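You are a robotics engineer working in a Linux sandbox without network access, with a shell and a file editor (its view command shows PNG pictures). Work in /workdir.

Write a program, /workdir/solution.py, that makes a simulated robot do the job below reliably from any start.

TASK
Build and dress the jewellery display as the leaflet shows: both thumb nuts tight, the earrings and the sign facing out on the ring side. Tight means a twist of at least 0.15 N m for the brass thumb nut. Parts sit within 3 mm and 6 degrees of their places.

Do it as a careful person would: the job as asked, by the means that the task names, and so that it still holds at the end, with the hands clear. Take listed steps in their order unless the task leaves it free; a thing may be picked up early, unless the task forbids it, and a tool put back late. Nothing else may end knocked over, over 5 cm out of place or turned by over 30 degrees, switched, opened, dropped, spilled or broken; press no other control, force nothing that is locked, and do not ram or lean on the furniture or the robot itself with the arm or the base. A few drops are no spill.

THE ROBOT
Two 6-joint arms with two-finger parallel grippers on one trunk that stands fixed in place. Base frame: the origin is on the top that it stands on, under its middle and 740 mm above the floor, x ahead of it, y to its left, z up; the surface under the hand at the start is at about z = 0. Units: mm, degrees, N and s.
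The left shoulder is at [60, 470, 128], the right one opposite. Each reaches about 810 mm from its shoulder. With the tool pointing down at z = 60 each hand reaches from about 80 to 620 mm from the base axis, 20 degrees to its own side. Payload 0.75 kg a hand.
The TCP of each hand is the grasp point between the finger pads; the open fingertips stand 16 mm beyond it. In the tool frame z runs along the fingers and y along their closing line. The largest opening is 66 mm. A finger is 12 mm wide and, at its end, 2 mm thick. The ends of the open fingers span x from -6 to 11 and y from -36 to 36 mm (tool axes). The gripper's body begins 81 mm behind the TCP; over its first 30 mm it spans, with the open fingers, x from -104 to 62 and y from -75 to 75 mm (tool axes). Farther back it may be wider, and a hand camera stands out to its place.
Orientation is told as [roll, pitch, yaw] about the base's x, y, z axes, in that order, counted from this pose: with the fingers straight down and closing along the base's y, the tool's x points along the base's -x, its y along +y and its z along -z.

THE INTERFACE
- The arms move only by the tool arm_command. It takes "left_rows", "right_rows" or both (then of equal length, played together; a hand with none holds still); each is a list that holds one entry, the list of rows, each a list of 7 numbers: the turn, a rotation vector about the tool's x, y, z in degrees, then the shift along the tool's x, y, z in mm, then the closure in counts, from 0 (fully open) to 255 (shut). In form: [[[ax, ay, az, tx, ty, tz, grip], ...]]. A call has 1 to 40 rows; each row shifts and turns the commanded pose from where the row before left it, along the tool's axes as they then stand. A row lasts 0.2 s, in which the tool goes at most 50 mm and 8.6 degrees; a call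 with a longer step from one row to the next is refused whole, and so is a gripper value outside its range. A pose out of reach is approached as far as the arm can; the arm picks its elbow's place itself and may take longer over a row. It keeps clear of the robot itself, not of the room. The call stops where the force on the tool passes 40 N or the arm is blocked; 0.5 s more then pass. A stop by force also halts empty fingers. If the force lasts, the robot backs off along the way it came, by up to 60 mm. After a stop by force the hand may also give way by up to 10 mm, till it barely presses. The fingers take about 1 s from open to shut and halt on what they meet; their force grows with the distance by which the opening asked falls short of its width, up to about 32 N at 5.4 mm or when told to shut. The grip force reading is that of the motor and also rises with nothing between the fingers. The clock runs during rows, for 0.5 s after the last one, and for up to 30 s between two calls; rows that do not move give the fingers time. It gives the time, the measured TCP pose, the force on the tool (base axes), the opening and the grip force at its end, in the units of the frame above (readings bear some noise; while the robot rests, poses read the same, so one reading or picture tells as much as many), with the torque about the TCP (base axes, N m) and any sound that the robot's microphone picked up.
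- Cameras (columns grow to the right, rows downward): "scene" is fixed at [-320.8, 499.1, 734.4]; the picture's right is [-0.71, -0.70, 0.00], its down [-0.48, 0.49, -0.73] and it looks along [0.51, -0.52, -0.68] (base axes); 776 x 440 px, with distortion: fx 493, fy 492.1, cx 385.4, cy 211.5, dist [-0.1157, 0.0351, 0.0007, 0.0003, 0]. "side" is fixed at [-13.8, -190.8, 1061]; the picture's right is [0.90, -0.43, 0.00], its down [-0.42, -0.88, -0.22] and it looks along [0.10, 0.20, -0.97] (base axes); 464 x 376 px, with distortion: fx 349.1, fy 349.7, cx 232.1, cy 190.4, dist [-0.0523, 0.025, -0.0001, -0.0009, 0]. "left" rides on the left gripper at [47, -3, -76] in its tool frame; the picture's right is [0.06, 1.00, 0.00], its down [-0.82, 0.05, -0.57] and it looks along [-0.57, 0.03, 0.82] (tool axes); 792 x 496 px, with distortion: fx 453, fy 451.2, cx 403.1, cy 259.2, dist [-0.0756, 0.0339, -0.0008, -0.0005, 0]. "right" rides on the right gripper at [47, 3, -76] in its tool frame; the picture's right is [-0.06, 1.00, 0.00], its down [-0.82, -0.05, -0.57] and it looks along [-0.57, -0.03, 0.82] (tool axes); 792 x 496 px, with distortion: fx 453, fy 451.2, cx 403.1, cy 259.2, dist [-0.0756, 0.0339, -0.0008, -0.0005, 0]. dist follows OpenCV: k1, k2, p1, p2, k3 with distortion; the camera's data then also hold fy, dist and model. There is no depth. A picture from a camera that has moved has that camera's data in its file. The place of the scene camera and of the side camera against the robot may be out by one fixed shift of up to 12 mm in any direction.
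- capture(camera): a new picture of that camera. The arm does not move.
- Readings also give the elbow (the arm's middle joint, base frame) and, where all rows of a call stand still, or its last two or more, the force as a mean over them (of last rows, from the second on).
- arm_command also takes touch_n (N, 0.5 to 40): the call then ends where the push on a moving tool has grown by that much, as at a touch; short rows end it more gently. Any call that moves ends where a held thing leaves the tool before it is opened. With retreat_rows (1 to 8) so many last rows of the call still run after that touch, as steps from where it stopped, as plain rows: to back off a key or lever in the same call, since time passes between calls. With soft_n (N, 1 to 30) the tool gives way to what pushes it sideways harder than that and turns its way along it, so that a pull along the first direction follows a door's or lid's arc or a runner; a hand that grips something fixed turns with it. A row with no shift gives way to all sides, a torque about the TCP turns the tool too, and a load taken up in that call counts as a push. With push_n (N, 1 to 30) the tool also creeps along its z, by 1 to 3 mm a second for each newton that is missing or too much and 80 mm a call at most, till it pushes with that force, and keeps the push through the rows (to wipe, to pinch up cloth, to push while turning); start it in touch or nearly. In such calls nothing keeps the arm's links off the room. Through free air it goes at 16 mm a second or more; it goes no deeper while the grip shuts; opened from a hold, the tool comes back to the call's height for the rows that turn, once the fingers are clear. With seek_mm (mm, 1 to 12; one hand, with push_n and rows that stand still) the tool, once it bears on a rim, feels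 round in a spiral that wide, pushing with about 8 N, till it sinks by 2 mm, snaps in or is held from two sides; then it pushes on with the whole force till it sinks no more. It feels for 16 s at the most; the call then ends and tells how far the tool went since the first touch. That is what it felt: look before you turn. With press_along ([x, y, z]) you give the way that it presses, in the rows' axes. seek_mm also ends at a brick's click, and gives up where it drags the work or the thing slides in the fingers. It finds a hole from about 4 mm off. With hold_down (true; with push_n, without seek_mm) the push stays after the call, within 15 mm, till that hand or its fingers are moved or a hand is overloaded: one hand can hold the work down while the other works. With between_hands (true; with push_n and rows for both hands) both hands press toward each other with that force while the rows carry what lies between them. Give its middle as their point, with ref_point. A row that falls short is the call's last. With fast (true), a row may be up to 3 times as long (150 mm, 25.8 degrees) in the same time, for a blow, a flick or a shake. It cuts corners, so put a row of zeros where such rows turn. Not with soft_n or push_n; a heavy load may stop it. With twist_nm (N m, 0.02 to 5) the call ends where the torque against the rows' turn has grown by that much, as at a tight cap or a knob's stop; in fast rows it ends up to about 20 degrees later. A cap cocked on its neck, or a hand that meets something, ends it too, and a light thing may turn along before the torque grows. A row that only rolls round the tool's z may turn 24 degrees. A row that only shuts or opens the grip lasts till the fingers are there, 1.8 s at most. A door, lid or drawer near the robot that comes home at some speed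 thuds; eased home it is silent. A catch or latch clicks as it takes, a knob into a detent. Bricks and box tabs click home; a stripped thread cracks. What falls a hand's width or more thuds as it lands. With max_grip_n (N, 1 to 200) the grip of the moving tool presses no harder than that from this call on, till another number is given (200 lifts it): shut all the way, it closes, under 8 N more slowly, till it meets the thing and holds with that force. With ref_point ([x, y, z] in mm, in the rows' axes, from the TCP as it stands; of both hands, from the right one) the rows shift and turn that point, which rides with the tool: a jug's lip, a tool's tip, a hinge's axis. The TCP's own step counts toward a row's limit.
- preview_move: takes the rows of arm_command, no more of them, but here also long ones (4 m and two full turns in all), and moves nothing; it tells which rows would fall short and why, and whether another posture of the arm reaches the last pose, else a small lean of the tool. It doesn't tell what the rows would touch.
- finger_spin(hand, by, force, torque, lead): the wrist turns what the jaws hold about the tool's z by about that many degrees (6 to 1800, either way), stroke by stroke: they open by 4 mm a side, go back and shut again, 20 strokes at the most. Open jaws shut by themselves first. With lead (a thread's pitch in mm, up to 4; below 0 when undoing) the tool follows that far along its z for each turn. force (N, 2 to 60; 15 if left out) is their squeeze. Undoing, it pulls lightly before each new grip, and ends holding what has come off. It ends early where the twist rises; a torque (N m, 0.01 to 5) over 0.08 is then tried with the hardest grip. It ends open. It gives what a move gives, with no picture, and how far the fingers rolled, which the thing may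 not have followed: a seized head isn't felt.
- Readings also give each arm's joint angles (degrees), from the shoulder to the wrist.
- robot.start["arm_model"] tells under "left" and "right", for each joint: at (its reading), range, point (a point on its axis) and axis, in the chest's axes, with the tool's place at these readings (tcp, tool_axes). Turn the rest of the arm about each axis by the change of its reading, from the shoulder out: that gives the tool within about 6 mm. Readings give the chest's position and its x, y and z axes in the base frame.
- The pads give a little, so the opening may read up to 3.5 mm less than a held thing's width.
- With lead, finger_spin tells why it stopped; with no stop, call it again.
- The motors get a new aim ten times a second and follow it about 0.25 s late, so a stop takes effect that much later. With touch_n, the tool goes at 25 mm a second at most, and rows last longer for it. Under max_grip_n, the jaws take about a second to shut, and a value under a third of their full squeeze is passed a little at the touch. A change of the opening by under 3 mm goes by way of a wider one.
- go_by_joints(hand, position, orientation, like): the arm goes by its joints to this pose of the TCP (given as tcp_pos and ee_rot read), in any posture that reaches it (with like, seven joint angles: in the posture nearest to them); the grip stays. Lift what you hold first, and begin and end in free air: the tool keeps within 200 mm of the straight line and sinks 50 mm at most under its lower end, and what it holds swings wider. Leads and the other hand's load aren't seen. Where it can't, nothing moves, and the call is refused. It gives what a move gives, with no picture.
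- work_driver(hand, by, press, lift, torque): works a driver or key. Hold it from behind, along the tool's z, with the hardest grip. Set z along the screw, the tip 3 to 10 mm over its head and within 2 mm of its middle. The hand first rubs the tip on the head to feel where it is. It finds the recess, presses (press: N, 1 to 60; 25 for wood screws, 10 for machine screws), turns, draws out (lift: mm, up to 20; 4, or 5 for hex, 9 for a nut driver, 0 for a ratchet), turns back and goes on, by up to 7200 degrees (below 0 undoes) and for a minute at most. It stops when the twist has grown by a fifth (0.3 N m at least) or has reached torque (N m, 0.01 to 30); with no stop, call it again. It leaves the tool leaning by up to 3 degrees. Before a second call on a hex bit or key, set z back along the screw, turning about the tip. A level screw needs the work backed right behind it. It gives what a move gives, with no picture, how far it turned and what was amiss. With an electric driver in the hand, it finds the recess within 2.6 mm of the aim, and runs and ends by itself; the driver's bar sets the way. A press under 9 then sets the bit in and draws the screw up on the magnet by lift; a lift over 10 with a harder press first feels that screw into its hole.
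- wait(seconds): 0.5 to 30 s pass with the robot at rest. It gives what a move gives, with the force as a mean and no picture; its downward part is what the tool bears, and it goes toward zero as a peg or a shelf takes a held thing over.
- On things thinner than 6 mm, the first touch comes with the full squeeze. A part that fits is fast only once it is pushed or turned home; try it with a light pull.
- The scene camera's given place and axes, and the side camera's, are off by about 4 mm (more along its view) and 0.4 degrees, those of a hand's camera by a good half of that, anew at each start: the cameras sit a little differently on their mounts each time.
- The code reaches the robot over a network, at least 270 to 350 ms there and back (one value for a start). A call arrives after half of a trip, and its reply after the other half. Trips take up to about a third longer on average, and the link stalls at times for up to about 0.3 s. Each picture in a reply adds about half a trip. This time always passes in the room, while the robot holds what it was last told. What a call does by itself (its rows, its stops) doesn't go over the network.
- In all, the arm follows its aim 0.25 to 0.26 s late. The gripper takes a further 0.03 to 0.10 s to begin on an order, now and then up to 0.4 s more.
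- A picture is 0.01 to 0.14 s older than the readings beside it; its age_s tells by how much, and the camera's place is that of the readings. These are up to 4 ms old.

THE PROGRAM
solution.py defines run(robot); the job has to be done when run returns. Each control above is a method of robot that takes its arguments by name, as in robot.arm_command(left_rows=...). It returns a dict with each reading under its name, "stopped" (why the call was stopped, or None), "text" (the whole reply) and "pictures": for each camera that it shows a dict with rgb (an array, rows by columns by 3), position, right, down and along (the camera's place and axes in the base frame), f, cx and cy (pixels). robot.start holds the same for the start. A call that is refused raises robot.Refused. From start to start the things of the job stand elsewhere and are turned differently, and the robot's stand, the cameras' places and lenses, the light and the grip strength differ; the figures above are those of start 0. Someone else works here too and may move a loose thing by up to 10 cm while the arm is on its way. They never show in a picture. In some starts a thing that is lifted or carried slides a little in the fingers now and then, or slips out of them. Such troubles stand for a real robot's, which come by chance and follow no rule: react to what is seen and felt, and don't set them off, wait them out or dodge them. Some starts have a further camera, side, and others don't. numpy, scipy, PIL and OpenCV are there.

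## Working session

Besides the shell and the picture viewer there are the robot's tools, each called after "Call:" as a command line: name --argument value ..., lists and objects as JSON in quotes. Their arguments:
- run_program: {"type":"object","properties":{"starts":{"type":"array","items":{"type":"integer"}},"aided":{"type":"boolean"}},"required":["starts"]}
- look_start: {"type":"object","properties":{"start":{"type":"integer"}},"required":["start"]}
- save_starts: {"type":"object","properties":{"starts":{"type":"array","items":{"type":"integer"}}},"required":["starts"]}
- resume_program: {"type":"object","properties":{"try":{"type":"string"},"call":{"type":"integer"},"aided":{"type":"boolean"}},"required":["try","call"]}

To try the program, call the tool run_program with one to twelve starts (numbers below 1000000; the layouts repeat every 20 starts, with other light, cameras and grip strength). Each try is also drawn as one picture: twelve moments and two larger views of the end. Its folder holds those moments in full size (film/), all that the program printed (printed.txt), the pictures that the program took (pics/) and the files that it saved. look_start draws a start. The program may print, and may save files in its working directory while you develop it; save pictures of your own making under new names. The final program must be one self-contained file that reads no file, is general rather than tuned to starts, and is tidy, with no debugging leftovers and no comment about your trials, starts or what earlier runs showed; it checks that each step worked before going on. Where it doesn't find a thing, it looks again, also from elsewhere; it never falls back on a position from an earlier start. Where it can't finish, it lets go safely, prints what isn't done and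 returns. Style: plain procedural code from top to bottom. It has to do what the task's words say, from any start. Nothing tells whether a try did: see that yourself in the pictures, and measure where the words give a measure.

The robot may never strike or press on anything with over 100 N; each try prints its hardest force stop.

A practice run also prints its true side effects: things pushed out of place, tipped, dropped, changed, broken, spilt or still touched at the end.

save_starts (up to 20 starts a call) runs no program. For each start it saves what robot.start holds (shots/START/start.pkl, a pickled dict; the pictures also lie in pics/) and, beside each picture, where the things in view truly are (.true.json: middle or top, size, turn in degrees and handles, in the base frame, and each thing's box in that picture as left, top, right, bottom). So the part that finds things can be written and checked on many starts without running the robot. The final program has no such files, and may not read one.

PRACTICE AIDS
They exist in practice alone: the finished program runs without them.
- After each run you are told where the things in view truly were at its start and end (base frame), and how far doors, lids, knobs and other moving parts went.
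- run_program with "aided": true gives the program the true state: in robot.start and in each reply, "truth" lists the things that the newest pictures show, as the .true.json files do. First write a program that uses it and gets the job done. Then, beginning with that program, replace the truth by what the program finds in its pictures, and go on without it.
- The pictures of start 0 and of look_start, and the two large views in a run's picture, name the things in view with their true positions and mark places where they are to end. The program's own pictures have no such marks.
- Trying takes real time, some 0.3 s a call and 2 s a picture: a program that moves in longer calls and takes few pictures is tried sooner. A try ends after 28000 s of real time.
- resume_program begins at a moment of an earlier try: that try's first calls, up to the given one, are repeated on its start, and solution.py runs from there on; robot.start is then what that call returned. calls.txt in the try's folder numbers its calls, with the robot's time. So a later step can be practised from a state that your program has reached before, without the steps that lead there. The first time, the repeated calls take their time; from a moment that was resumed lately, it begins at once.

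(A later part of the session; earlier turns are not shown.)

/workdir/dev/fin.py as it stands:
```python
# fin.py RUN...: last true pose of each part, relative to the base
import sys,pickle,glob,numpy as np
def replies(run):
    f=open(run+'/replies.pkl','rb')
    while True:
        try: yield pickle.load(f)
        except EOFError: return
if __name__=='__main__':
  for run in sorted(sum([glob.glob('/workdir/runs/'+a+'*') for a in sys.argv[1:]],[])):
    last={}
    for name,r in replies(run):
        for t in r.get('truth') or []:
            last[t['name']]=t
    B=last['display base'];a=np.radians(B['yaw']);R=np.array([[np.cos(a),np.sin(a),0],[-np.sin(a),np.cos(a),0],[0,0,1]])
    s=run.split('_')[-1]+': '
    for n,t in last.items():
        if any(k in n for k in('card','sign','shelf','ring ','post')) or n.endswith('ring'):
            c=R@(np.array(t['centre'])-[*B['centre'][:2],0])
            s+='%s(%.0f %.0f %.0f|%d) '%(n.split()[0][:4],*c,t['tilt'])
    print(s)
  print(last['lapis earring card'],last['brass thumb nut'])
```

Call:
run_program --starts '[1010,1030,1050,1011,1012,1013,1014,1015,1016,1017,1018,1019]' --aided true

```text
start 1010: the program ran to its end; ended at 1869 s after 886 calls; force stops 0; side effects: none; picture: runs/025_start1010/film.png
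truly, at the start (base frame, mm): display base middle [439.0, -47.0, 13.0], turned -93.0 degrees; square post middle [447.0, 185.0, 60.0], turned -77.0 degrees; square post middle [363.0, -223.0, 60.0], turned -54.0 degrees; slotted shelf middle [160.0, -140.0, 8.0], turned -109.0 degrees; ring cone middle [210.0, 195.0, 27.0], turned -133.0 degrees; jade ring middle [261.0, 163.0, 5.0], turned -54.0 degrees; ring cone middle [341.0, 256.0, 27.0], turned 3.0 degrees; amber ring middle [395.0, 203.0, 5.0], turned 31.0 degrees; ring cone middle [334.0, 106.0, 27.0], turned -107.0 degrees; amethyst ring middle [218.0, 84.0, 5.0], turned -179.0 degrees; turquoise earring card middle [320.0, -455.0, 41.0], turned -76.0 degrees; carnelian earring card middle [366.0, -355.0, 41.0], turned -76.0 degrees; lapis earring card middle [298.0, -373.0, 41.0], turned -76.0 degrees; small sign middle [387.0, -438.0, 31.0], turned -76.0 degrees; brass thumb nut middle [438.0, 332.0, 8.0], turned 153.0 degrees; brass thumb nut middle [300.0, -248.0, 8.0], turned -87.0 degrees
truly, at the end (base frame, mm): display base middle [421.0, -26.0, 13.0], turned -92.0 degrees; square post middle [461.0, 85.0, 70.0], turned -94.0 degrees; square post middle [453.0, -139.0, 70.0], turned 177.0 degrees; slotted shelf middle [457.0, -27.0, 113.0], turned 88.0 degrees; ring cone middle [389.0, 20.0, 46.0], turned -58.0 degrees; jade ring middle [392.0, 74.0, 36.0], turned 148.0 degrees; ring cone middle [391.0, 75.0, 46.0], turned -177.0 degrees; amber ring middle [390.0, 20.0, 36.0], turned -91.0 degrees; ring cone middle [387.0, -34.0, 46.0], turned -92.0 degrees; amethyst ring middle [388.0, -34.0, 36.0], turned 178.0 degrees; turquoise earring card middle [456.0, 30.0, 144.0], turned -92.0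 degrees; carnelian earring card middle [454.0, -26.0, 144.0], turned -92.0 degrees; lapis earring card middle [452.0, -82.0, 144.0], turned -92.0 degrees; small sign middle [384.0, -107.0, 39.0], turned -92.0 degrees; brass thumb nut middle [461.0, 85.0, 129.0], turned -151.0 degrees; brass thumb nut middle [453.0, -139.0, 129.0], turned 123.0 degrees
The display is built and dressed.

start 1030: the program ran to its end; ended at 1932 s after 921 calls; force stops 0; side effects: none; picture: runs/025_start1030/film.png
truly, at the start (base frame, mm): display base middle [439.0, -47.0, 13.0], turned -93.0 degrees; square post middle [447.0, 184.0, 60.0], turned -77.0 degrees; square post middle [363.0, -223.0, 60.0], turned -54.0 degrees; slotted shelf middle [160.0, -140.0, 8.0], turned -109.0 degrees; ring cone middle [210.0, 195.0, 27.0], turned -133.0 degrees; jade ring middle [261.0, 163.0, 5.0], turned -54.0 degrees; ring cone middle [341.0, 256.0, 27.0], turned 3.0 degrees; amber ring middle [395.0, 203.0, 5.0], turned 31.0 degrees; ring cone middle [334.0, 106.0, 27.0], turned -107.0 degrees; amethyst ring middle [218.0, 84.0, 5.0], turned -179.0 degrees; turquoise earring card middle [319.0, -455.0, 41.0], turned -76.0 degrees; carnelian earring card middle [366.0, -355.0, 41.0], turned -76.0 degrees; lapis earring card middle [298.0, -373.0, 41.0], turned -76.0 degrees; small sign middle [387.0, -438.0, 31.0], turned -76.0 degrees; brass thumb nut middle [438.0, 331.0, 8.0], turned 153.0 degrees; brass thumb nut middle [300.0, -248.0, 8.0], turned -87.0 degrees
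truly, at the end (base frame, mm): display base middle [421.0, -28.0, 13.0], turned -94.0 degrees; square post middle [465.0, 81.0, 70.0], turned -95.0 degrees; square post middle [450.0, -143.0, 70.0], turned 175.0 degrees; slotted shelf middle [457.0, -30.0, 113.0], turned 86.0 degrees; ring cone middle [391.0, 19.0, 46.0], turned -58.0 degrees; jade ring middle [395.0, 74.0, 36.0], turned 152.0 degrees; ring cone middle [394.0, 74.0, 46.0], turned 179.0 degrees; amber ring middle [392.0, 18.0, 36.0], turned -92.0 degrees; ring cone middle [387.0, -36.0, 46.0], turned -100.0 degrees; amethyst ring middle [388.0, -36.0, 36.0], turned 177.0 degrees; turquoise earring card middle [458.0, 27.0, 144.0], turned -94.0 degrees; carnelian earring card middle [454.0, -30.0, 144.0], turned -94.0 degrees; lapis earring card middle [450.0, -86.0, 144.0], turned -94.0 degrees; small sign middle [382.0, -108.0, 39.0], turned -94.0 degrees; brass thumb nut middle [465.0, 81.0, 129.0], turned 12.0 degrees; brass thumb nut middle [450.0, -143.0, 129.0], turned 115.0 degrees
Trying again: the shelf isn't where it was expected
The display is built and dressed.

start 1050: the program ran to its end; ended at 2039 s after 959 calls; force stops 0; side effects: none; picture: runs/025_start1050/film.png
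truly, at the start (base frame, mm): display base middle [439.0, -47.0, 13.0], turned -93.0 degrees; square post middle [447.0, 184.0, 60.0], turned -77.0 degrees; square post middle [363.0, -223.0, 60.0], turned -54.0 degrees; slotted shelf middle [160.0, -140.0, 8.0], turned -109.0 degrees; ring cone middle [210.0, 195.0, 27.0], turned -133.0 degrees; jade ring middle [261.0, 163.0, 5.0], turned -54.0 degrees; ring cone middle [341.0, 256.0, 27.0], turned 3.0 degrees; amber ring middle [395.0, 203.0, 5.0], turned 31.0 degrees; ring cone middle [334.0, 106.0, 27.0], turned -107.0 degrees; amethyst ring middle [218.0, 84.0, 5.0], turned -179.0 degrees; turquoise earring card middle [319.0, -455.0, 41.0], turned -76.0 degrees; carnelian earring card middle [366.0, -355.0, 41.0], turned -76.0 degrees; lapis earring card middle [298.0, -373.0, 41.0], turned -76.0 degrees; small sign middle [387.0, -438.0, 31.0], turned -76.0 degrees; brass thumb nut middle [438.0, 331.0, 8.0], turned 153.0 degrees; brass thumb nut middle [300.0, -248.0, 8.0], turned -87.0 degrees
truly, at the end (base frame, mm): display base middle [421.0, -25.0, 13.0], turned -91.0 degrees; square post middle [459.0, 86.0, 70.0], turned -93.0 degrees; square post middle [455.0, -138.0, 70.0], turned 178.0 degrees; slotted shelf middle [457.0, -26.0, 113.0], turned 89.0 degrees; ring cone middle [387.0, -35.0, 46.0], turned -48.0 degrees; jade ring middle [389.0, 75.0, 36.0], turned 158.0 degrees; ring cone middle [389.0, 75.0, 46.0], turned -178.0 degrees; amber ring middle [389.0, 20.0, 36.0], turned -87.0 degrees; ring cone middle [388.0, 20.0, 46.0], turned 149.0 degrees; amethyst ring middle [388.0, -34.0, 36.0], turned 178.0 degrees; turquoise earring card middle [455.0, 31.0, 144.0], turned -91.0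 degrees; carnelian earring card middle [454.0, -25.0, 144.0], turned -91.0 degrees; lapis earring card middle [453.0, -81.0, 144.0], turned -91.0 degrees; small sign middle [386.0, -107.0, 39.0], turned -91.0 degrees; brass thumb nut middle [459.0, 86.0, 129.0], turned 173.0 degrees; brass thumb nut middle [455.0, -138.0, 129.0], turned 123.0 degrees
The display is built and dressed.

start 1011: the program ran to its end; ended at 945 s after 379 calls; force stops 0; side effects: none; picture: runs/025_start1011/film.png
truly, at the start (base frame, mm): display base middle [406.0, -1.0, 13.0], turned 107.0 degrees; square post middle [427.0, 181.0, 60.0], turned -73.0 degrees; square post middle [429.0, -197.0, 60.0], turned -129.0 degrees; slotted shelf middle [222.0, -44.0, 8.0], turned 103.0 degrees; ring cone middle [332.0, 376.0, 27.0], turned 29.0 degrees; jade ring middle [307.0, 455.0, 5.0], turned -138.0 degrees; ring cone middle [209.0, 124.0, 27.0], turned -140.0 degrees; amber ring middle [262.0, 132.0, 5.0], turned 12.0 degrees; ring cone middle [141.0, 107.0, 27.0], turned -73.0 degrees; amethyst ring middle [480.0, 201.0, 5.0], turned -146.0 degrees; turquoise earring card middle [194.0, -346.0, 41.0], turned -86.0 degrees; carnelian earring card middle [258.0, -256.0, 41.0], turned -86.0 degrees; lapis earring card middle [188.0, -261.0, 41.0], turned -86.0 degrees; small sign middle [263.0, -341.0, 31.0], turned -86.0 degrees; brass thumb nut middle [376.0, 297.0, 8.0], turned 101.0 degrees; brass thumb nut middle [360.0, -269.0, 8.0], turned -60.0 degrees
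truly, at the end (base frame, mm): display base middle [406.0, -1.0, 13.0], turned 107.0 degrees; square post middle [408.0, 246.0, 10.0], turned -74.0 degrees; square post middle [429.0, -197.0, 60.0], turned -129.0 degrees; slotted shelf middle [222.0, -44.0, 8.0], turned 103.0 degrees; ring cone middle [344.0, 360.0, 27.0], turned 32.0 degrees; jade ring middle [307.0, 455.0, 5.0], turned -138.0 degrees; ring cone middle [209.0, 124.0, 27.0], turned -140.0 degrees; amber ring middle [262.0, 132.0, 5.0], turned 12.0 degrees; ring cone middle [467.0, -87.0, 46.0], turned -81.0 degrees; amethyst ring middle [480.0, 201.0, 5.0], turned -146.0 degrees; turquoise earring card middle [194.0, -346.0, 41.0], turned -86.0 degrees; carnelian earring card middle [258.0, -256.0, 41.0], turned -86.0 degrees; lapis earring card middle [188.0, -261.0, 41.0], turned -86.0 degrees; small sign middle [263.0, -341.0, 31.0], turned -86.0 degrees; brass thumb nut middle [376.0, 297.0, 8.0], turned 101.0 degrees; brass thumb nut middle [360.0, -269.0, 8.0], turned -60.0 degrees
Trying again: out of reach
Trying again: out of reach
Trying again: out of reach
Giving up: out of reach
Not done: cones, rings, sign, posts, shelf, nuts, tightening the nuts, earring cards, straightening the cards

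start 1012: the program ran to its end; ended at 1743 s after 836 calls; force stops 0; side effects: none; picture: runs/025_start1012/film.png
truly, at the start (base frame, mm): display base middle [389.0, -27.0, 13.0], turned -90.0 degrees; square post middle [483.0, 130.0, 60.0], turned -69.0 degrees; square post middle [452.0, -232.0, 60.0], turned -77.0 degrees; slotted shelf middle [170.0, 23.0, 8.0], turned 114.0 degrees; ring cone middle [488.0, 25.0, 27.0], turned 11.0 degrees; jade ring middle [242.0, 217.0, 5.0], turned -43.0 degrees; ring cone middle [445.0, 243.0, 27.0], turned -155.0 degrees; amber ring middle [379.0, 244.0, 5.0], turned 14.0 degrees; ring cone middle [326.0, 200.0, 27.0], turned 85.0 degrees; amethyst ring middle [188.0, 291.0, 5.0], turned 140.0 degrees; turquoise earring card middle [404.0, -423.0, 41.0], turned -100.0 degrees; carnelian earring card middle [487.0, -351.0, 41.0], turned -100.0 degrees; lapis earring card middle [418.0, -339.0, 41.0], turned -100.0 degrees; small sign middle [472.0, -435.0, 31.0], turned -100.0 degrees; brass thumb nut middle [437.0, 192.0, 8.0], turned -140.0 degrees; brass thumb nut middle [232.0, -196.0, 8.0], turned -61.0 degrees
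truly, at the end (base frame, mm): display base middle [386.0, -27.0, 13.0], turned -90.0 degrees; square post middle [423.0, 84.0, 70.0], turned -92.0 degrees; square post middle [422.0, -139.0, 70.0], turned -92.0 degrees; slotted shelf middle [423.0, -28.0, 113.0], turned 90.0 degrees; ring cone middle [353.0, -38.0, 46.0], turned -47.0 degrees; jade ring middle [353.0, 73.0, 36.0], turned 91.0 degrees; ring cone middle [353.0, 72.0, 46.0], turned -166.0 degrees; amber ring middle [353.0, 16.0, 36.0], turned -167.0 degrees; ring cone middle [353.0, 17.0, 46.0], turned -64.0 degrees; amethyst ring middle [352.0, -39.0, 36.0], turned -16.0 degrees; turquoise earring card middle [419.0, 29.0, 144.0], turned -90.0 degrees; carnelian earring card middle [419.0, -27.0, 144.0], turned -90.0 degrees; lapis earring card middle [419.0, -83.0, 144.0], turned -90.0 degrees; small sign middle [352.0, -109.0, 39.0], turned -90.0 degrees; brass thumb nut middle [423.0, 84.0, 129.0], turned -151.0 degrees; brass thumb nut middle [422.0, -139.0, 129.0], turned 139.0 degrees
The display is built and dressed.

start 1013: the program ran to its end; ended at 1848 s after 894 calls; force stops 0; side effects: none; picture: runs/025_start1013/film.png
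truly, at the start (base frame, mm): display base middle [394.0, -61.0, 13.0], turned -86.0 degrees; square post middle [422.0, 180.0, 60.0], turned -100.0 degrees; square post middle [477.0, -269.0, 60.0], turned -92.0 degrees; slotted shelf middle [160.0, -29.0, 8.0], turned 126.0 degrees; ring cone middle [496.0, 139.0, 27.0], turned -83.0 degrees; jade ring middle [149.0, 265.0, 5.0], turned 7.0 degrees; ring cone middle [380.0, 133.0, 27.0], turned -36.0 degrees; amber ring middle [279.0, 197.0, 5.0], turned -13.0 degrees; ring cone middle [326.0, 114.0, 27.0], turned 80.0 degrees; amethyst ring middle [386.0, 282.0, 5.0], turned 93.0 degrees; turquoise earring card middle [354.0, -349.0, 41.0], turned -95.0 degrees; carnelian earring card middle [432.0, -271.0, 41.0], turned -95.0 degrees; lapis earring card middle [362.0, -265.0, 41.0], turned -95.0 degrees; small sign middle [423.0, -356.0, 31.0], turned -95.0 degrees; brass thumb nut middle [314.0, 317.0, 8.0], turned -38.0 degrees; brass thumb nut middle [162.0, -320.0, 8.0], turned 25.0 degrees
truly, at the end (base frame, mm): display base middle [390.0, -62.0, 13.0], turned -87.0 degrees; square post middle [419.0, 52.0, 70.0], turned -88.0 degrees; square post middle [433.0, -172.0, 70.0], turned -179.0 degrees; slotted shelf middle [427.0, -60.0, 113.0], turned 93.0 degrees; ring cone middle [350.0, 35.0, 46.0], turned 67.0 degrees; jade ring middle [350.0, 34.0, 36.0], turned 150.0 degrees; ring cone middle [357.0, -75.0, 46.0], turned -141.0 degrees; amber ring middle [353.0, -20.0, 36.0], turned -163.0 degrees; ring cone middle [354.0, -20.0, 46.0], turned -57.0 degrees; amethyst ring middle [356.0, -75.0, 36.0], turned 151.0 degrees; turquoise earring card middle [420.0, -4.0, 144.0], turned -87.0 degrees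; carnelian earring card middle [423.0, -60.0, 144.0], turned -87.0 degrees; lapis earring card middle [427.0, -116.0, 144.0], turned -87.0 degrees; small sign middle [362.0, -146.0, 39.0], turned -87.0 degrees; brass thumb nut middle [419.0, 52.0, 129.0], turned 32.0 degrees; brass thumb nut middle [433.0, -172.0, 129.0], turned -145.0 degrees
Trying again: the nut isn't where it was expected
The display is built and dressed.

start 1014: the program ran to its end; ended at 1693 s after 801 calls; force stops 0; side effects: none; picture: runs/025_start1014/film.png
truly, at the start (base frame, mm): display base middle [294.0, 54.0, 13.0], turned -91.0 degrees; square post middle [349.0, 258.0, 60.0], turned -57.0 degrees; square post middle [393.0, -206.0, 60.0], turned -96.0 degrees; slotted shelf middle [190.0, -15.0, 8.0], turned -91.0 degrees; ring cone middle [85.0, -41.0, 27.0], turned -5.0 degrees; jade ring middle [273.0, 343.0, 5.0], turned -57.0 degrees; ring cone middle [178.0, 154.0, 27.0], turned 92.0 degrees; amber ring middle [428.0, 284.0, 5.0], turned 124.0 degrees; ring cone middle [203.0, 378.0, 27.0], turned -69.0 degrees; amethyst ring middle [103.0, 284.0, 5.0], turned -37.0 degrees; turquoise earring card middle [191.0, -365.0, 41.0], turned -61.0 degrees; carnelian earring card middle [212.0, -257.0, 41.0], turned -61.0 degrees; lapis earring card middle [151.0, -290.0, 41.0], turned -61.0 degrees; small sign middle [252.0, -332.0, 31.0], turned -61.0 degrees; brass thumb nut middle [202.0, 285.0, 8.0], turned -65.0 degrees; brass thumb nut middle [494.0, -272.0, 8.0], turned 35.0 degrees
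truly, at the end (base frame, mm): display base middle [292.0, 49.0, 13.0], turned -93.0 degrees; square post middle [333.0, 159.0, 70.0], turned 85.0 degrees; square post middle [322.0, -65.0, 70.0], turned -5.0 degrees; slotted shelf middle [328.0, 47.0, 113.0], turned -93.0 degrees; ring cone middle [257.0, 40.0, 46.0], turned -65.0 degrees; jade ring middle [264.0, 150.0, 36.0], turned -145.0 degrees; ring cone middle [263.0, 150.0, 46.0], turned 122.0 degrees; amber ring middle [261.0, 94.0, 36.0], turned -32.0 degrees; ring cone middle [260.0, 95.0, 46.0], turned -161.0 degrees; amethyst ring middle [258.0, 40.0, 36.0], turned -88.0 degrees; turquoise earring card middle [328.0, 104.0, 144.0], turned -93.0 degrees; carnelian earring card middle [325.0, 47.0, 144.0], turned -93.0 degrees; lapis earring card middle [322.0, -8.0, 144.0], turned -93.0 degrees; small sign middle [254.0, -31.0, 39.0], turned -93.0 degrees; brass thumb nut middle [333.0, 159.0, 129.0], turned -109.0 degrees; brass thumb nut middle [322.0, -65.0, 129.0], turned -2.0 degrees
The display is built and dressed.

start 1015: the program ran to its end; ended at 2015 s after 908 calls; force stops 0; side effects: none; picture: runs/025_start1015/film.png
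truly, at the start (base frame, mm): display base middle [405.0, -25.0, 13.0], turned -91.0 degrees; square post middle [404.0, 139.0, 60.0], turned -99.0 degrees; square post middle [361.0, -250.0, 60.0], turned -117.0 degrees; slotted shelf middle [301.0, 25.0, 8.0], turned 88.0 degrees; ring cone middle [371.0, 224.0, 27.0], turned -173.0 degrees; jade ring middle [482.0, 169.0, 5.0], turned -73.0 degrees; ring cone middle [262.0, 301.0, 27.0], turned 103.0 degrees; amber ring middle [181.0, 125.0, 5.0], turned 114.0 degrees; ring cone middle [238.0, 246.0, 27.0], turned -98.0 degrees; amethyst ring middle [499.0, -107.0, 5.0], turned -84.0 degrees; turquoise earring card middle [175.0, -282.0, 41.0], turned -105.0 degrees; carnelian earring card middle [265.0, -217.0, 41.0], turned -105.0 degrees; lapis earring card middle [197.0, -199.0, 41.0], turned -105.0 degrees; small sign middle [243.0, -299.0, 31.0], turned -105.0 degrees; brass thumb nut middle [305.0, 215.0, 8.0], turned 53.0 degrees; brass thumb nut middle [207.0, -109.0, 8.0], turned -30.0 degrees
truly, at the end (base frame, mm): display base middle [401.0, -28.0, 13.0], turned -93.0 degrees; square post middle [443.0, 82.0, 70.0], turned -5.0 degrees; square post middle [432.0, -141.0, 70.0], turned -95.0 degrees; slotted shelf middle [438.0, -30.0, 113.0], turned 87.0 degrees; ring cone middle [373.0, 73.0, 46.0], turned -23.0 degrees; jade ring middle [372.0, 72.0, 36.0], turned 122.0 degrees; ring cone middle [367.0, -36.0, 46.0], turned -65.0 degrees; amber ring middle [371.0, 19.0, 36.0], turned -6.0 degrees; ring cone middle [370.0, 18.0, 46.0], turned 113.0 degrees; amethyst ring middle [368.0, -35.0, 36.0], turned 26.0 degrees; turquoise earring card middle [438.0, 27.0, 144.0], turned -93.0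 degrees; carnelian earring card middle [434.0, -29.0, 144.0], turned -93.0 degrees; lapis earring card middle [432.0, -85.0, 144.0], turned -93.0 degrees; small sign middle [364.0, -108.0, 39.0], turned -93.0 degrees; brass thumb nut middle [443.0, 82.0, 129.0], turned -180.0 degrees; brass thumb nut middle [432.0, -141.0, 129.0], turned 118.0 degrees
Trying again: the amethyst isn't where it was expected
The display is built and dressed.

start 1016: the program ran to its end; ended at 1597 s after 788 calls; force stops 0; side effects: none; picture: runs/025_start1016/film.png
truly, at the start (base frame, mm): display base middle [342.0, -9.0, 13.0], turned -90.0 degrees; square post middle [428.0, 233.0, 60.0], turned -98.0 degrees; square post middle [458.0, -143.0, 60.0], turned -77.0 degrees; slotted shelf middle [236.0, 27.0, 8.0], turned -88.0 degrees; ring cone middle [474.0, 262.0, 27.0], turned -57.0 degrees; jade ring middle [518.0, 348.0, 5.0], turned -9.0 degrees; ring cone middle [336.0, 380.0, 27.0], turned -178.0 degrees; amber ring middle [368.0, 253.0, 5.0], turned 82.0 degrees; ring cone middle [143.0, 22.0, 27.0], turned -31.0 degrees; amethyst ring middle [183.0, -132.0, 5.0], turned 72.0 degrees; turquoise earring card middle [282.0, -322.0, 41.0], turned -81.0 degrees; carnelian earring card middle [338.0, -227.0, 41.0], turned -81.0 degrees; lapis earring card middle [269.0, -239.0, 41.0], turned -81.0 degrees; small sign middle [351.0, -311.0, 31.0], turned -81.0 degrees; brass thumb nut middle [171.0, 177.0, 8.0], turned -111.0 degrees; brass thumb nut middle [443.0, -298.0, 8.0], turned -99.0 degrees
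truly, at the end (base frame, mm): display base middle [341.0, -11.0, 13.0], turned -91.0 degrees; square post middle [379.0, 100.0, 70.0], turned 177.0 degrees; square post middle [374.0, -124.0, 70.0], turned -3.0 degrees; slotted shelf middle [377.0, -12.0, 113.0], turned -91.0 degrees; ring cone middle [307.0, -21.0, 46.0], turned 15.0 degrees; jade ring middle [309.0, 89.0, 36.0], turned 159.0 degrees; ring cone middle [308.0, 34.0, 46.0], turned -133.0 degrees; amber ring middle [308.0, 33.0, 36.0], turned -39.0 degrees; ring cone middle [309.0, 89.0, 46.0], turned 106.0 degrees; amethyst ring middle [308.0, -21.0, 36.0], turned -77.0 degrees; turquoise earring card middle [375.0, 45.0, 144.0], turned -91.0 degrees; carnelian earring card middle [374.0, -12.0, 144.0], turned -91.0 degrees; lapis earring card middle [373.0, -68.0, 144.0], turned -91.0 degrees; small sign middle [305.0, -92.0, 39.0], turned -91.0 degrees; brass thumb nut middle [379.0, 100.0, 129.0], turned 37.0 degrees; brass thumb nut middle [374.0, -124.0, 129.0], turned -42.0 degrees
The display is built and dressed.

start 1017: the program ran to its end; ended at 1707 s after 815 calls; force stops 0; side effects: none; picture: runs/025_start1017/film.png
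truly, at the start (base frame, mm): display base middle [439.0, -34.0, 13.0], turned -83.0 degrees; square post middle [461.0, 147.0, 60.0], turned -118.0 degrees; square post middle [368.0, -243.0, 60.0], turned -60.0 degrees; slotted shelf middle [216.0, -121.0, 8.0], turned -36.0 degrees; ring cone middle [399.0, 324.0, 27.0], turned -174.0 degrees; jade ring middle [316.0, 228.0, 5.0], turned 118.0 degrees; ring cone middle [288.0, 130.0, 27.0], turned 40.0 degrees; amber ring middle [420.0, 197.0, 5.0], turned -176.0 degrees; ring cone middle [152.0, 264.0, 27.0], turned 31.0 degrees; amethyst ring middle [226.0, 79.0, 5.0], turned 156.0 degrees; turquoise earring card middle [245.0, -425.0, 41.0], turned -55.0 degrees; carnelian earring card middle [255.0, -316.0, 41.0], turned -55.0 degrees; lapis earring card middle [197.0, -355.0, 41.0], turned -55.0 degrees; small sign middle [302.0, -386.0, 31.0], turned -55.0 degrees; brass thumb nut middle [468.0, 242.0, 8.0], turned 89.0 degrees; brass thumb nut middle [434.0, -286.0, 8.0], turned 164.0 degrees
truly, at the end (base frame, mm): display base middle [437.0, -37.0, 13.0], turned -85.0 degrees; square post middle [463.0, 77.0, 70.0], turned -176.0 degrees; square post middle [483.0, -145.0, 70.0], turned -175.0 degrees; slotted shelf middle [473.0, -33.0, 113.0], turned -84.0 degrees; ring cone middle [394.0, 59.0, 46.0], turned 43.0 degrees; jade ring middle [395.0, 58.0, 36.0], turned -41.0 degrees; ring cone middle [399.0, 4.0, 46.0], turned 121.0 degrees; amber ring middle [399.0, 3.0, 36.0], turned -174.0 degrees; ring cone middle [404.0, -50.0, 46.0], turned 123.0 degrees; amethyst ring middle [404.0, -49.0, 36.0], turned 143.0 degrees; turquoise earring card middle [464.0, 22.0, 144.0], turned -84.0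 degrees; carnelian earring card middle [470.0, -33.0, 144.0], turned -84.0 degrees; lapis earring card middle [475.0, -89.0, 144.0], turned -84.0 degrees; small sign middle [411.0, -122.0, 39.0], turned -85.0 degrees; brass thumb nut middle [463.0, 77.0, 129.0], turned 82.0 degrees; brass thumb nut middle [483.0, -145.0, 129.0], turned -53.0 degrees
The display is built and dressed.

start 1018: the program ran to its end; ended at 1750 s after 832 calls; force stops 0; side effects: none; picture: runs/025_start1018/film.png
truly, at the start (base frame, mm): display base middle [427.0, 6.0, 13.0], turned -98.0 degrees; square post middle [446.0, 206.0, 60.0], turned -57.0 degrees; square post middle [473.0, -180.0, 60.0], turned -121.0 degrees; slotted shelf middle [157.0, -1.0, 8.0], turned 83.0 degrees; ring cone middle [485.0, 303.0, 27.0], turned -2.0 degrees; jade ring middle [305.0, 60.0, 5.0], turned 17.0 degrees; ring cone middle [303.0, 183.0, 27.0], turned 90.0 degrees; amber ring middle [578.0, 359.0, 5.0], turned 160.0 degrees; ring cone middle [231.0, 301.0, 27.0], turned -98.0 degrees; amethyst ring middle [397.0, 226.0, 5.0], turned -62.0 degrees; turquoise earring card middle [259.0, -320.0, 41.0], turned -76.0 degrees; carnelian earring card middle [306.0, -220.0, 41.0], turned -76.0 degrees; lapis earring card middle [238.0, -238.0, 41.0], turned -76.0 degrees; small sign middle [326.0, -303.0, 31.0], turned -76.0 degrees; brass thumb nut middle [240.0, 134.0, 8.0], turned -126.0 degrees; brass thumb nut middle [404.0, -175.0, 8.0], turned 5.0 degrees
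truly, at the end (base frame, mm): display base middle [424.0, 4.0, 13.0], turned -99.0 degrees; square post middle [478.0, 109.0, 70.0], turned -11.0 degrees; square post middle [441.0, -113.0, 70.0], turned -101.0 degrees; slotted shelf middle [460.0, -2.0, 113.0], turned 81.0 degrees; ring cone middle [398.0, 54.0, 46.0], turned -42.0 degrees; jade ring middle [408.0, 107.0, 36.0], turned 95.0 degrees; ring cone middle [407.0, 108.0, 46.0], turned -10.0 degrees; amber ring middle [399.0, 54.0, 36.0], turned 72.0 degrees; ring cone middle [389.0, -1.0, 46.0], turned 89.0 degrees; amethyst ring middle [390.0, -1.0, 36.0], turned 169.0 degrees; turquoise earring card middle [466.0, 55.0, 144.0], turned -99.0 degrees; carnelian earring card middle [456.0, -1.0, 144.0], turned -99.0 degrees; lapis earring card middle [448.0, -57.0, 144.0], turned -99.0 degrees; small sign middle [378.0, -71.0, 39.0], turned -99.0 degrees; brass thumb nut middle [478.0, 109.0, 129.0], turned -54.0 degrees; brass thumb nut middle [441.0, -113.0, 129.0], turned -45.0 degrees
Trying again: the nut has slipped out of the fingers
The display is built and dressed.

start 1019: the program ran to its end; ended at 1665 s after 801 calls; force stops 0; side effects: none; picture: runs/025_start1019/film.png
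truly, at the start (base frame, mm): display base middle [352.0, 22.0, 13.0], turned 88.0 degrees; square post middle [436.0, 229.0, 60.0], turned -81.0 degrees; square post middle [380.0, -229.0, 60.0], turned -72.0 degrees; slotted shelf middle [180.0, -35.0, 8.0], turned 92.0 degrees; ring cone middle [280.0, 427.0, 27.0], turned 66.0 degrees; jade ring middle [505.0, 356.0, 5.0], turned -178.0 degrees; ring cone middle [97.0, 243.0, 27.0], turned 101.0 degrees; amber ring middle [330.0, 390.0, 5.0], turned 45.0 degrees; ring cone middle [218.0, 170.0, 27.0], turned -29.0 degrees; amethyst ring middle [337.0, 282.0, 5.0], turned -73.0 degrees; turquoise earring card middle [198.0, -315.0, 41.0], turned -112.0 degrees; carnelian earring card middle [295.0, -263.0, 41.0], turned -112.0 degrees; lapis earring card middle [230.0, -236.0, 41.0], turned -112.0 degrees; small sign middle [262.0, -341.0, 31.0], turned -112.0 degrees; brass thumb nut middle [279.0, 229.0, 8.0], turned 90.0 degrees; brass thumb nut middle [453.0, -58.0, 8.0], turned -162.0 degrees
truly, at the end (base frame, mm): display base middle [352.0, 21.0, 13.0], turned 88.0 degrees; square post middle [321.0, 135.0, 70.0], turned 175.0 degrees; square post middle [311.0, -89.0, 70.0], turned -93.0 degrees; slotted shelf middle [315.0, 23.0, 113.0], turned 88.0 degrees; ring cone middle [387.0, 29.0, 46.0], turned 171.0 degrees; jade ring middle [382.0, -81.0, 36.0], turned 33.0 degrees; ring cone middle [384.0, -26.0, 46.0], turned -98.0 degrees; amber ring middle [385.0, -26.0, 36.0], turned 145.0 degrees; ring cone middle [382.0, -81.0, 46.0], turned 73.0 degrees; amethyst ring middle [386.0, 29.0, 36.0], turned 2.0 degrees; turquoise earring card middle [317.0, -33.0, 144.0], turned 88.0 degrees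; carnelian earring card middle [319.0, 23.0, 144.0], turned 88.0 degrees; lapis earring card middle [321.0, 79.0, 144.0], turned 88.0 degrees; small sign middle [390.0, 102.0, 39.0], turned 88.0 degrees; brass thumb nut middle [311.0, -89.0, 129.0], turned 129.0 degrees; brass thumb nut middle [321.0, 135.0, 129.0], turned 150.0 degrees
The display is built and dressed.
```

```bash
cd /workdir/dev; ./lg 025_start1011 | grep -v -E 'credit|recheck|settle' | cut -c1-330 | head -70; grep -E 'adjust' ../runs/025_start1011/log.txt | tail -1
```

```text
197 c75 p34 SNAP 1 found
197 c75 p34 PLAN cone 6 right 10.19 8.79 12.00 
240 c78 p35 measure [-.07 .06 -.68] | cone .80/1.00
248 c82 p36 measure [-.04 .01 -.29] | cone .85/1.00
248 c82 p36 at grip [.15 .68 -1.7 -.19 .08 -.88]
258 c87 p37 measure [-.07 .02 -.29] | cone .83/1.00
258 c87 p37 at grip [-1.48 .13 -.7 -.23 .05 -.15]
260 c88 p37 gripped cone 6 14.40 33.50
264 c90 p37 lifted 14.40
268 c91 p37 watcher 80 102.14
276 c94 p39 measure [.18 .96 .09] [-.13 -.75 .7] | cone .59/.73 base .90/.09 | cone .50/.72 base .78/.45
276 c94 p39 in hand [1.88 -.08 -.27 -.09 -.16 .04] miss 3.43
285 c99 p41 measure [.02 .7 -.23] [.01 -.59 .41] | cone .62/.74 base .87/.09 | cone .57/.71 base .80/.42
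285 c99 p41 in hand [1.88 -.08 -.25 .02 -.1 .25] miss 1.06
288 c100 p41 entered [-.14 -.86 3.14 .14 .11 -.06] [-6. -4.8 1.4]
292 c102 p41 pressed [.81 -.5 .14 .12 -.3 -.1] [4.7 3.7 9.9]
293 c105 p43 measure [.12 .93 .2] [.21 -.4 .88] | cone .53/.47 base .84/.09 | cone .37/.40 base .74/.42
293 c105 p43 seen [.34 -.26 -. .04 1.12 .13] [-.4 -1. 3.]
300 c110 p45 measure [.36 .85 .51] [.09 -.32 .88] | cone .90/.69 base .87/.16 | cone .74/.72 base .73/.43
300 c110 p45 placed cone 6 [-.06 -.57 -.07 .41 .01 .28]
300 c110 p45 TRUTH ring cone [-100.08 -33.19 46.] 172.00 {'tilt': 0}
300 c110 p45 SNAP 9 installed
300 c110 p45 PLAN cone 4 left 8.97 11.20 18.00 
315 c113 p46 measure [.38 . .78] | cone .87/1.00
323 c117 p47 measure [.42 -.01 1.29] | cone .81/1.00
323 c117 p47 at grip [.29 -.7 1.78 .15 -.31 -.92]
331 c121 p48 measure [.41 .01 1.27] | cone .86/1.00
331 c121 p48 at grip [.19 .39 -.89 .02 .09 -.48]
333 c122 p48 gripped cone 4 14.70 32.90
337 c124 p48 lifted 14.70
341 c125 p48 watcher 80 118.45
347 c128 p50 measure [2.38 -.74 .89] [.63 -1.09 -1.28] | cone .62/.72 base .95/.11 | cone .44/.70 base .93/.69
347 c128 p50 in hand [.6 -.52 -.1 -.18 -.55 -.19] miss 9.78
350 c129 p50 NOTE arm_command left left hand out of reach, approached as far as the arm can: row 1 (row 1: the arm is stretched; short by 8.0 mm and 1.0 degrees)
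350 c129 p50 TROUBLE out of reach 
350 c129 p50 SNAP 14 trouble
355 c130 p50 watcher 21 38.30
360 c133 p52 measure [1.13 1.12 .18] [.25 1.18 -1.06] | cone .74/.71 | cone .74/.82
360 c133 p52 in hand [.66 -.49 .23 -.11 -.19 -.25] miss 3.47
367 c137 p54 measure [1.66 1.06 .01] [.64 1.16 -1.47] | cone .73/.72 | cone .82/.81
367 c137 p54 in hand [.69 -.49 .13 -.15 -.39 -.27] miss 1.33
373 c141 p56 measure [1.69 1.05 -.04] [.7 1.16 -1.46] | cone .75/.71 | cone .81/.81
373 c141 p56 in hand [.67 -.49 .17 -.14 -.31 -.27] miss .87
377 c142 p56 entered [.04 4.64 .94 .97 -.73 .1] [-6.1 .9 13.6]
378 c143 p56 pressed [-.21 6.08 .76 1.44 -.64 .48] [.2 .9 18.]
380 c146 p58 measure [1.3 1.18 -.04] [.51 1.25 -1.13] | cone .71/.72 | cone .88/.82
380 c146 p58 seen [1.07 8.15 .97 1.11 -.42 .58] [-6.5 .1 1.3]
403 c155 p58 survey 18 [796 28]
485 c193 p76 leaflet [534.08 -4.68 .06 .12 -.1 2.29]
485 c193 p76 SNAP 19 found
485 c193 p76 PLAN cone 4 left 8.96 10.97 18.00 
500 c195 p77 measure [.42 -.03 .71] | cone .85/1.00
506 c198 p78 measure [.36 -.01 1.13] | cone .83/1.00
506 c198 p78 at grip [.19 -1.11 2.16 .63 -.1 -.03]
509 c200 p79 measure [.36 -. 1.14] | cone .88/1.00
509 c200 p79 at grip [-.04 -.17 .81 .04 .01 -.17]
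511 c201 p79 gripped cone 4 14.10 33.00
514 c203 p79 lifted 14.10
519 c204 p79 watcher 80 143.74
527 c207 p81 measure [2.82 -.39 -.07] [1.43 .37 -2.01] | cone .61/.70 base .94/.11 | cone .47/.72 base .93/.78
527 c207 p81 in hand [.51 -.52 -2.94 -.35 -.47 -.18] miss 10.35
530 c208 p81 NOTE arm_command left left hand out of reach, approached as far as the arm can: row 1 (row 1: the arm is stretched; short by 9.0 mm and 1.0 degrees)
530 c208 p81 TROUBLE out of reach 
530 c208 p81 SNAP 24 trouble
534 c209 p81 MOVED square post [408. 246. 10.] -74.00 90
534 c209 p81 watcher 27 32.10
542 c212 p83 measure [1.52 1.06 .08] [.83 1.24 -1.11] | cone .73/.70 | cone .69/.77
542 c212 p83 in hand [.62 -.52 -2.64 -.23 -.07 -.22] miss 9.47
546 c215 p85 measure [1.25 1.17 .31] [.57 1.39 -.9] | cone .73/.70 | cone .81/.76
546 c215 p85 in hand [.59 -.5 -2.57 -.22 .06 -.18] miss .53
 116.8 c38 p16 adjust [408.74  -0.57 106.62   0.72  -0.14  -0.52  -3.75  -3.03  -0.94  -8.74   7.07  -0.52  -0.46  -0.06   0.75   0.01  -0.07  -0.05   0.46   0.36   0.1   -3.43  -0.42  -4.6   -0.42   6.13   0.68  -0.1    0.13  -0.06  -0.01   0.03   0.02] 1.18
```

```bash
cd /workdir/dev; python fin.py 025 | cut -c1-330; python na.py 025; grep -h -E 'slant|pulled' ../runs/025*/log.txt | cut -c1-100 | awk '$4=="pulled" || $5>2'
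```

```text
start1010: squa(112 36 70|0) slot(-0 36 113|0) ring(9 -34 46|0) jade(-99 -32 36|0) ambe(-45 -33 36|0) amet(9 -33 36|0) turq(-57 33 144|1) carn(-1 33 144|1) lapi(55 33 144|1) smal(82 -34 39|0) 
start1011: squa(-194 35 60|0) slot(13 189 8|0) ring(-100 -33 46|0) jade(465 -39 5|0) ambe(169 99 5|0) amet(172 -130 5|0) turq(-268 304 41|6) carn(-201 216 41|6) lapi(-185 284 41|6) smal(-283 236 31|0) 
start1012: squa(112 36 70|0) slot(1 37 113|0) ring(-44 -33 46|0) jade(-100 -33 36|0) ambe(-43 -33 36|0) amet(12 -34 36|0) turq(-56 33 144|1) carn(0 33 144|1) lapi(56 33 144|0) smal(82 -34 39|0) 
start1013: squa(112 37 70|0) slot(-0 37 113|0) ring(-44 -34 46|0) jade(-98 -35 36|0) ambe(-44 -35 36|0) amet(11 -35 36|0) turq(-56 33 144|1) carn(-0 33 144|1) lapi(56 34 144|1) smal(82 -32 39|0) 
start1014: squa(112 36 70|0) slot(0 36 113|0) ring(-44 -34 46|0) jade(-99 -33 36|0) ambe(-43 -33 36|0) amet(11 -33 36|0) turq(-57 33 144|0) carn(0 33 144|1) lapi(55 33 144|1) smal(82 -34 39|0) 
start1015: squa(111 37 70|0) slot(0 37 113|0) ring(-44 -33 46|0) jade(-98 -34 36|0) ambe(-45 -32 36|0) amet(9 -33 36|0) turq(-57 34 144|0) carn(-1 33 144|1) lapi(55 34 144|1) smal(82 -33 39|0) 
start1016: squa(112 35 70|0) slot(0 36 113|0) ring(-99 -34 46|0) jade(-99 -34 36|0) ambe(-43 -34 36|0) amet(11 -33 36|0) turq(-57 33 144|1) carn(0 33 144|1) lapi(56 33 144|1) smal(82 -35 39|0) 
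start1017: squa(112 36 70|0) slot(-1 36 113|0) ring(10 -34 46|0) jade(-98 -34 36|0) ambe(-43 -34 36|0) amet(9 -34 36|0) turq(-56 32 144|1) carn(-1 33 144|1) lapi(55 33 144|1) smal(82 -33 39|0) 
start1018: squa(113 35 70|0) slot(0 36 113|0) ring(10 -34 46|0) jade(-99 -32 36|0) ambe(-45 -33 36|0) amet(10 -33 36|0) turq(-57 34 144|1) carn(-0 32 144|2) lapi(56 33 144|1) smal(81 -34 39|0) 
start1019: squa(-111 37 70|0) slot(1 37 113|0) ring(-101 -34 46|0) jade(-101 -34 36|0) ambe(-46 -35 36|0) amet(9 -34 36|0) turq(-55 33 144|2) carn(1 33 144|2) lapi(57 33 144|1) smal(82 -35 39|0) 
start1030: squa(113 37 70|0) slot(-1 36 113|0) ring(10 -33 46|0) jade(-100 -33 36|0) ambe(-44 -32 36|0) amet(10 -32 36|0) turq(-57 33 144|1) carn(-0 33 144|1) lapi(56 33 144|1) smal(83 -33 39|0) 
start1050: squa(112 36 70|0) slot(0 36 113|0) ring(-44 -34 46|0) jade(-99 -34 36|0) ambe(-44 -33 36|0) amet(10 -33 36|0) turq(-57 33 144|1) carn(-1 33 144|0) lapi(55 33 144|1) smal(83 -34 39|0) 
{'name': 'lapis earring card', 'centre': [453.0, -81.0, 144.0], 'size': [46.0, 6.0, 66.0], 'yaw': -91.0, 'tilt': 1, 'foot_top_z': [111.0, 177.0]} {'name': 'brass thumb nut', 'centre': [455.0, -138.0, 129.0], 'size': [25.0, 25.0, 17.0], 'yaw': 123.0, 'tilt': 0, 'foot_top_z': [121.0, 138.0]}
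art1010 |  +14 z129 base-2 |  +12 z129 base-2 | last 0.27 m3 0.21 first -0.01 | last 0.24 m3 0.20 first 0.05
art1011
art1012 |  +11 z129 base+0 |  +11 z129 base+0 | last 0.24 m3 0.19 first 0.02 | last 0.26 m3 0.21 first 0.03
art1013 |  +17 z129 base-1 |  +16 z129 base-1 | last 0.29 m3 0.22 first 0.01 | last 0.30 m3 0.23 first 0.03
art1014 |  +12 z129 base-3 |  +15 z129 base-3 | last 0.25 m3 0.21 first 0.04 | last 0.24 m3 0.22 first 0.04
art1015 |  +14 z129 base-2 |  +13 z129 base-2 | last 0.23 m3 0.20 first 0.01 | last 0.25 m3 0.21 first 0.03
art1016 |  +11 z129 base-1 |  +19 z129 base-1 | last 0.23 m3 0.17 first 0.04 | last 0.26 m3 0.20 first -0.02
art1017 |  +14 z129 base-2 |  +10 z129 base-2 | last 0.25 m3 0.21 first 0.03 | last 0.26 m3 0.20 first 0.01
art1018 |  +17 z129 base-1 |  +16 z129 base-1 | last 0.23 m3 0.20 first -0.00 | last 0.24 m3 0.22 first -0.01
art1019 |  +16 z129 base+0 |  +17 z129 base+0 | last 0.27 m3 0.23 first 0.02 | last 0.27 m3 0.23 first 0.02
art1030 |  +14 z129 base-4 |  +15 z129 base-4 | last 0.20 m3 0.20 first 0.02 | last 0.24 m3 0.20 first 0.03
art1050 |  +13 z129 base-2 |  +11 z129 base-2 | last 0.27 m3 0.21 first 0.01 | last 0.21 m3 0.19 first 0.01
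 777.1 c358 p132 slant 9.55 3
 803.5 c367 p134 pulled [-17.33  33.82] [ 10.  -13.2  -2.7] 18.70
 758.8 c350 p132 slant 10.70 3
 785.5 c359 p134 pulled [-17.43  33.77] [ 10.8 -14.2  -1.5] 19.10
 894.1 c404 p142 slant 9.24 3
 919.0 c412 p144 pulled [-17.46  33.75] [ 10.4 -13.7  -1.2] 18.70
```

```bash
cd /workdir/dev; ./lg 025_start1011 | grep -E 'NOTE|PLAN|TROUBLE|MOVED|route|miss' | cut -c1-230 | sed -n '5,60p'; sed -n '124,131p;203,210p' ../runs/025_start1011/trace.txt | cut -c1-200; cat core.py | head -50
```

```text
347 c128 p50 in hand [.6 -.52 -.1 -.18 -.55 -.19] miss 9.78
350 c129 p50 NOTE arm_command left left hand out of reach, approached as far as the arm can: row 1 (row 1: the arm is stretched; short by 8.0 mm and 1.0 degrees)
350 c129 p50 TROUBLE out of reach 
360 c133 p52 in hand [.66 -.49 .23 -.11 -.19 -.25] miss 3.47
367 c137 p54 in hand [.69 -.49 .13 -.15 -.39 -.27] miss 1.33
373 c141 p56 in hand [.67 -.49 .17 -.14 -.31 -.27] miss .87
485 c193 p76 PLAN cone 4 left 8.96 10.97 18.00 
527 c207 p81 in hand [.51 -.52 -2.94 -.35 -.47 -.18] miss 10.35
530 c208 p81 NOTE arm_command left left hand out of reach, approached as far as the arm can: row 1 (row 1: the arm is stretched; short by 9.0 mm and 1.0 degrees)
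530 c208 p81 TROUBLE out of reach 
534 c209 p81 MOVED square post [408. 246. 10.] -74.00 90
542 c212 p83 in hand [.62 -.52 -2.64 -.23 -.07 -.22] miss 9.47
546 c215 p85 in hand [.59 -.5 -2.57 -.22 .06 -.18] miss .53
655 c267 p105 PLAN cone 4 left 8.97 10.94 18.00 
723 c284 p110 in hand [.71 -.51 -.51 -.22 -.37 -.23] miss 11.01
726 c285 p110 NOTE arm_command left left hand out of reach, approached as far as the arm can: row 1 (row 1: the arm is stretched; short by 8.0 mm and 1.0 degrees)
726 c285 p110 TROUBLE out of reach 
736 c289 p112 in hand [.88 -.49 -.36 -.12 -.16 -.21] miss 3.98
742 c293 p114 in hand [.87 -.48 -.35 -.16 -.17 -.26] miss .37
854 c345 p134 PLAN cone 4 left 8.95 11.08 18.00 
899 c358 p138 in hand [.21 -.52 -1.53 -.44 -.06 -.12] miss 10.56
901 c359 p138 NOTE arm_command left left hand out of reach, approached as far as the arm can: row 1 (row 1: the arm is stretched; short by 9.0 mm and 1.0 degrees)
901 c359 p138 TROUBLE out of reach 
912 c363 p140 in hand [.4 -.51 -1.32 -.3 .2 -.15] miss 5.55
918 c367 p142 in hand [.35 -.49 -1.23 -.29 .32 -.16] miss .65
124 337.0 arm_command {'left_rows': 4} [[330.6, 380.0, 62.4], [-3.8, -16.7, -126.5], [0.7, 0.0, -4.7], [-0.07, -0.14, -0.03], 14.7, 32.9] []
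125 341.8 arm_command {'left_rows': 19} [[457.7, -24.1, 65.0], [3.4, -12.4, -60.8], [6.0, -5.6, -3.0], [0.08, 0.1, -0.14], 14.7, 32.7] []
126 347.4 arm_command {'right_rows': 16} [[498.4, -184.5, 140.2], [32.8, -29.3, 73.2], [-13.4, -5.9, -0.9], [-0.17, 0.09, -0.02], 65.9, 0.1] []
127 347.4 capture {'camera': 'left'}  
128 347.4 capture {'camera': 'right'}  
129 350.0 arm_command {'left_rows': 8} [[461.8, -28.9, 90.8], [4.3, -15.6, -61.4], [-4.4, 3.6, -0.4], [-0.06, 0.02, 0.08], 14.7, 33.2] ['left hand out of reach, approached as far as the arm can: row 1
130 355.5 arm_command {'left_rows': 22} [[335.1, 377.1, 56.4], [-2.9, -17.0, -126.2], [6.0, -2.1, -1.7], [0.07, -0.05, 0.08], 14.7, 33.3] []
131 360.9 arm_command {'right_rows': 22} [[256.8, 225.3, 86.9], [5.8, -45.7, 53.2], [-2.9, -20.1, -0.2], [-0.18, 0.03, 0.02], 65.9, 0.1] []
203 514.8 arm_command {'left_rows': 4} [[335.5, 374.4, 60.8], [-4.0, -17.0, -126.3], [0.6, 0.4, -5.1], [-0.11, -0.11, -0.05], 14.1, 32.8] []
204 519.4 arm_command {'left_rows': 18} [[460.2, -28.4, 68.2], [3.6, -14.1, -61.4], [10.9, -12.6, -0.4], [0.09, 0.0, -0.08], 14.1, 32.7] []
205 527.6 arm_command {'right_rows': 30} [[544.2, -177.1, 162.9], [-60.6, 6.1, -176.5], [-10.4, -3.5, 0.0], [-0.11, -0.11, 0.18], 65.9, 0.1] []
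206 527.6 capture {'camera': 'left'}  
207 527.6 capture {'camera': 'right'}  
208 530.0 arm_command {'left_rows': 8} [[463.8, -32.3, 85.5], [4.1, -16.3, -61.6], [-0.4, 0.0, 0.9], [-0.06, 0.05, 0.06], 14.1, 33.0] ['left hand out of reach, approached as far as the arm can: row 1 
209 534.5 arm_command {'left_rows': 18} [[329.6, 376.6, 51.0], [-4.6, -17.4, -125.4], [-0.7, -1.4, -4.5], [0.09, -0.08, 0.09], 14.1, 33.0] []
210 542.8 arm_command {'right_rows': 36} [[271.8, 230.4, 94.0], [34.3, -39.6, 32.3], [-0.1, -1.4, 3.3], [-0.13, 0.17, -0.01], 65.9, 0.1] []
import glob,pickle,sys,os,json
for _f in sorted(glob.glob('/workdir/src/[a-y]_*.py')): exec(compile(open(_f).read(),_f,'exec'))
np.set_printoptions(suppress=True,linewidth=200,precision=2)
def draw(pic,things,k=1,gam=.7,box=None):
    im=(255*(pic.rgb[:,:,::-1]/255)**gam).astype(np.uint8)
    x0,y0,x1,y1=box or (0,0,im.shape[1],im.shape[0])
    im=cv2.resize(im[y0:y1,x0:x1],None,fx=k,fy=k,interpolation=cv2.INTER_CUBIC if k>1 else cv2.INTER_AREA)
    for t in things:
        e=edge_candidates(t,pic,3)
        ok=(e.weights*(np.abs(e.offsets)<1.6)).max(1)
        for p,o in zip(e.pixels,ok):
            c=(0,255,0) if o>.5 else (0,255,255) if o>.2 else (0,0,255)
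            cv2.circle(im,tuple(int(v) for v in (((p-[x0,y0])+.5)*k-.5)*16),14,c,-1,cv2.LINE_AA,4)
    return im
def hs(ims):
    H=max(i.shape[0] for i in ims);return np.hstack([np.pad(i,((0,H-i.shape[0]),(0,3),(0,0))) for i in ims])
def vs(ims):
    H=max(i.shape[1] for i in ims);return np.vstack([np.pad(i,((0,3),(0,H-i.shape[1]),(0,0))) for i in ims])
def grid(ims,n,out='/workdir/v/a.png'): cv2.imwrite(out,vs([hs(ims[i:i+n]) for i in range(0,len(ims),n)]))
def campose(c):
    T=shift(*c['position']);T[:3,:3]=Rotation.from_matrix(np.array([c['right'],c['down'],c['along']]).T).as_matrix();return T
def truths(s):
    T={}
    for f in glob.glob(f'/workdir/shots/{s%20}/pics/*.true.json'):
        for t in json.load(open(f))['things']: T[(t['name'],tuple(t['centre']))]=t
    return [T[k] for k in sorted(T)]
def mount0(s):
    T=shift(47.2,-3*s,-75.9);T[:3,:3]=Rotation.from_matrix(np.array([[.06*s,.9982,0],[-.817,.049*s,-.5746],[-.5736,.0345*s,.8184]]).T).as_matrix();return T
def picfiles(run):
    F=sorted(glob.glob(f'/workdir/runs/{run}/pics/*.png'),key=lambda f:int(os.path.basename(f).split('_')[0]))
    return F[len(F)-open(f'/workdir/runs/{run}/trace.txt').read().count(' capture '):]
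def picdata(f):
    d=json.load(open(f[:-4]+'.json'));d['rgb']=cv2.imread(f)[:,:,::-1].copy();return d
def loadsnap(run,n):
    files=picfiles(run)
    class U(pickle.Unpickler):
        def persistent_load(self,k):
            if k[0]=='shape': return SHAPES[k[1]]
            if k[0]=='rgb' and k[1] is None: return np.zeros((496,792,3),np.uint8)
            if k[0]=='rgb': return cv2.imread(files[k[1]] if isinstance(k[1],int) else f'/workdir/runs/{run}/pics/000_{k[1]}.png')[:,:,::-1].copy()
    job,extra=U(open(f'/workdir/runs/{run}/snap{n:03d}.pkl','rb')).load()
    vars(JOB).update(vars(job))
    for e in extra:
        for p in e if isinstance(e,list) else [e]:
            if hasattr(p,'maps'): p.maps={}
    return extra
def named(n): return [t for t in JOB.things if t.name==n][0]
KIND={'display base':'base','slotted shelf':'shelf','ring cone':'cone','square post':'post','brass thumb nut':'nut','small sign':'sign','jade ring':'jade','amber ring':'amber','amethyst ring':'amethyst'}
def true_things(ts):
    out=[]
```

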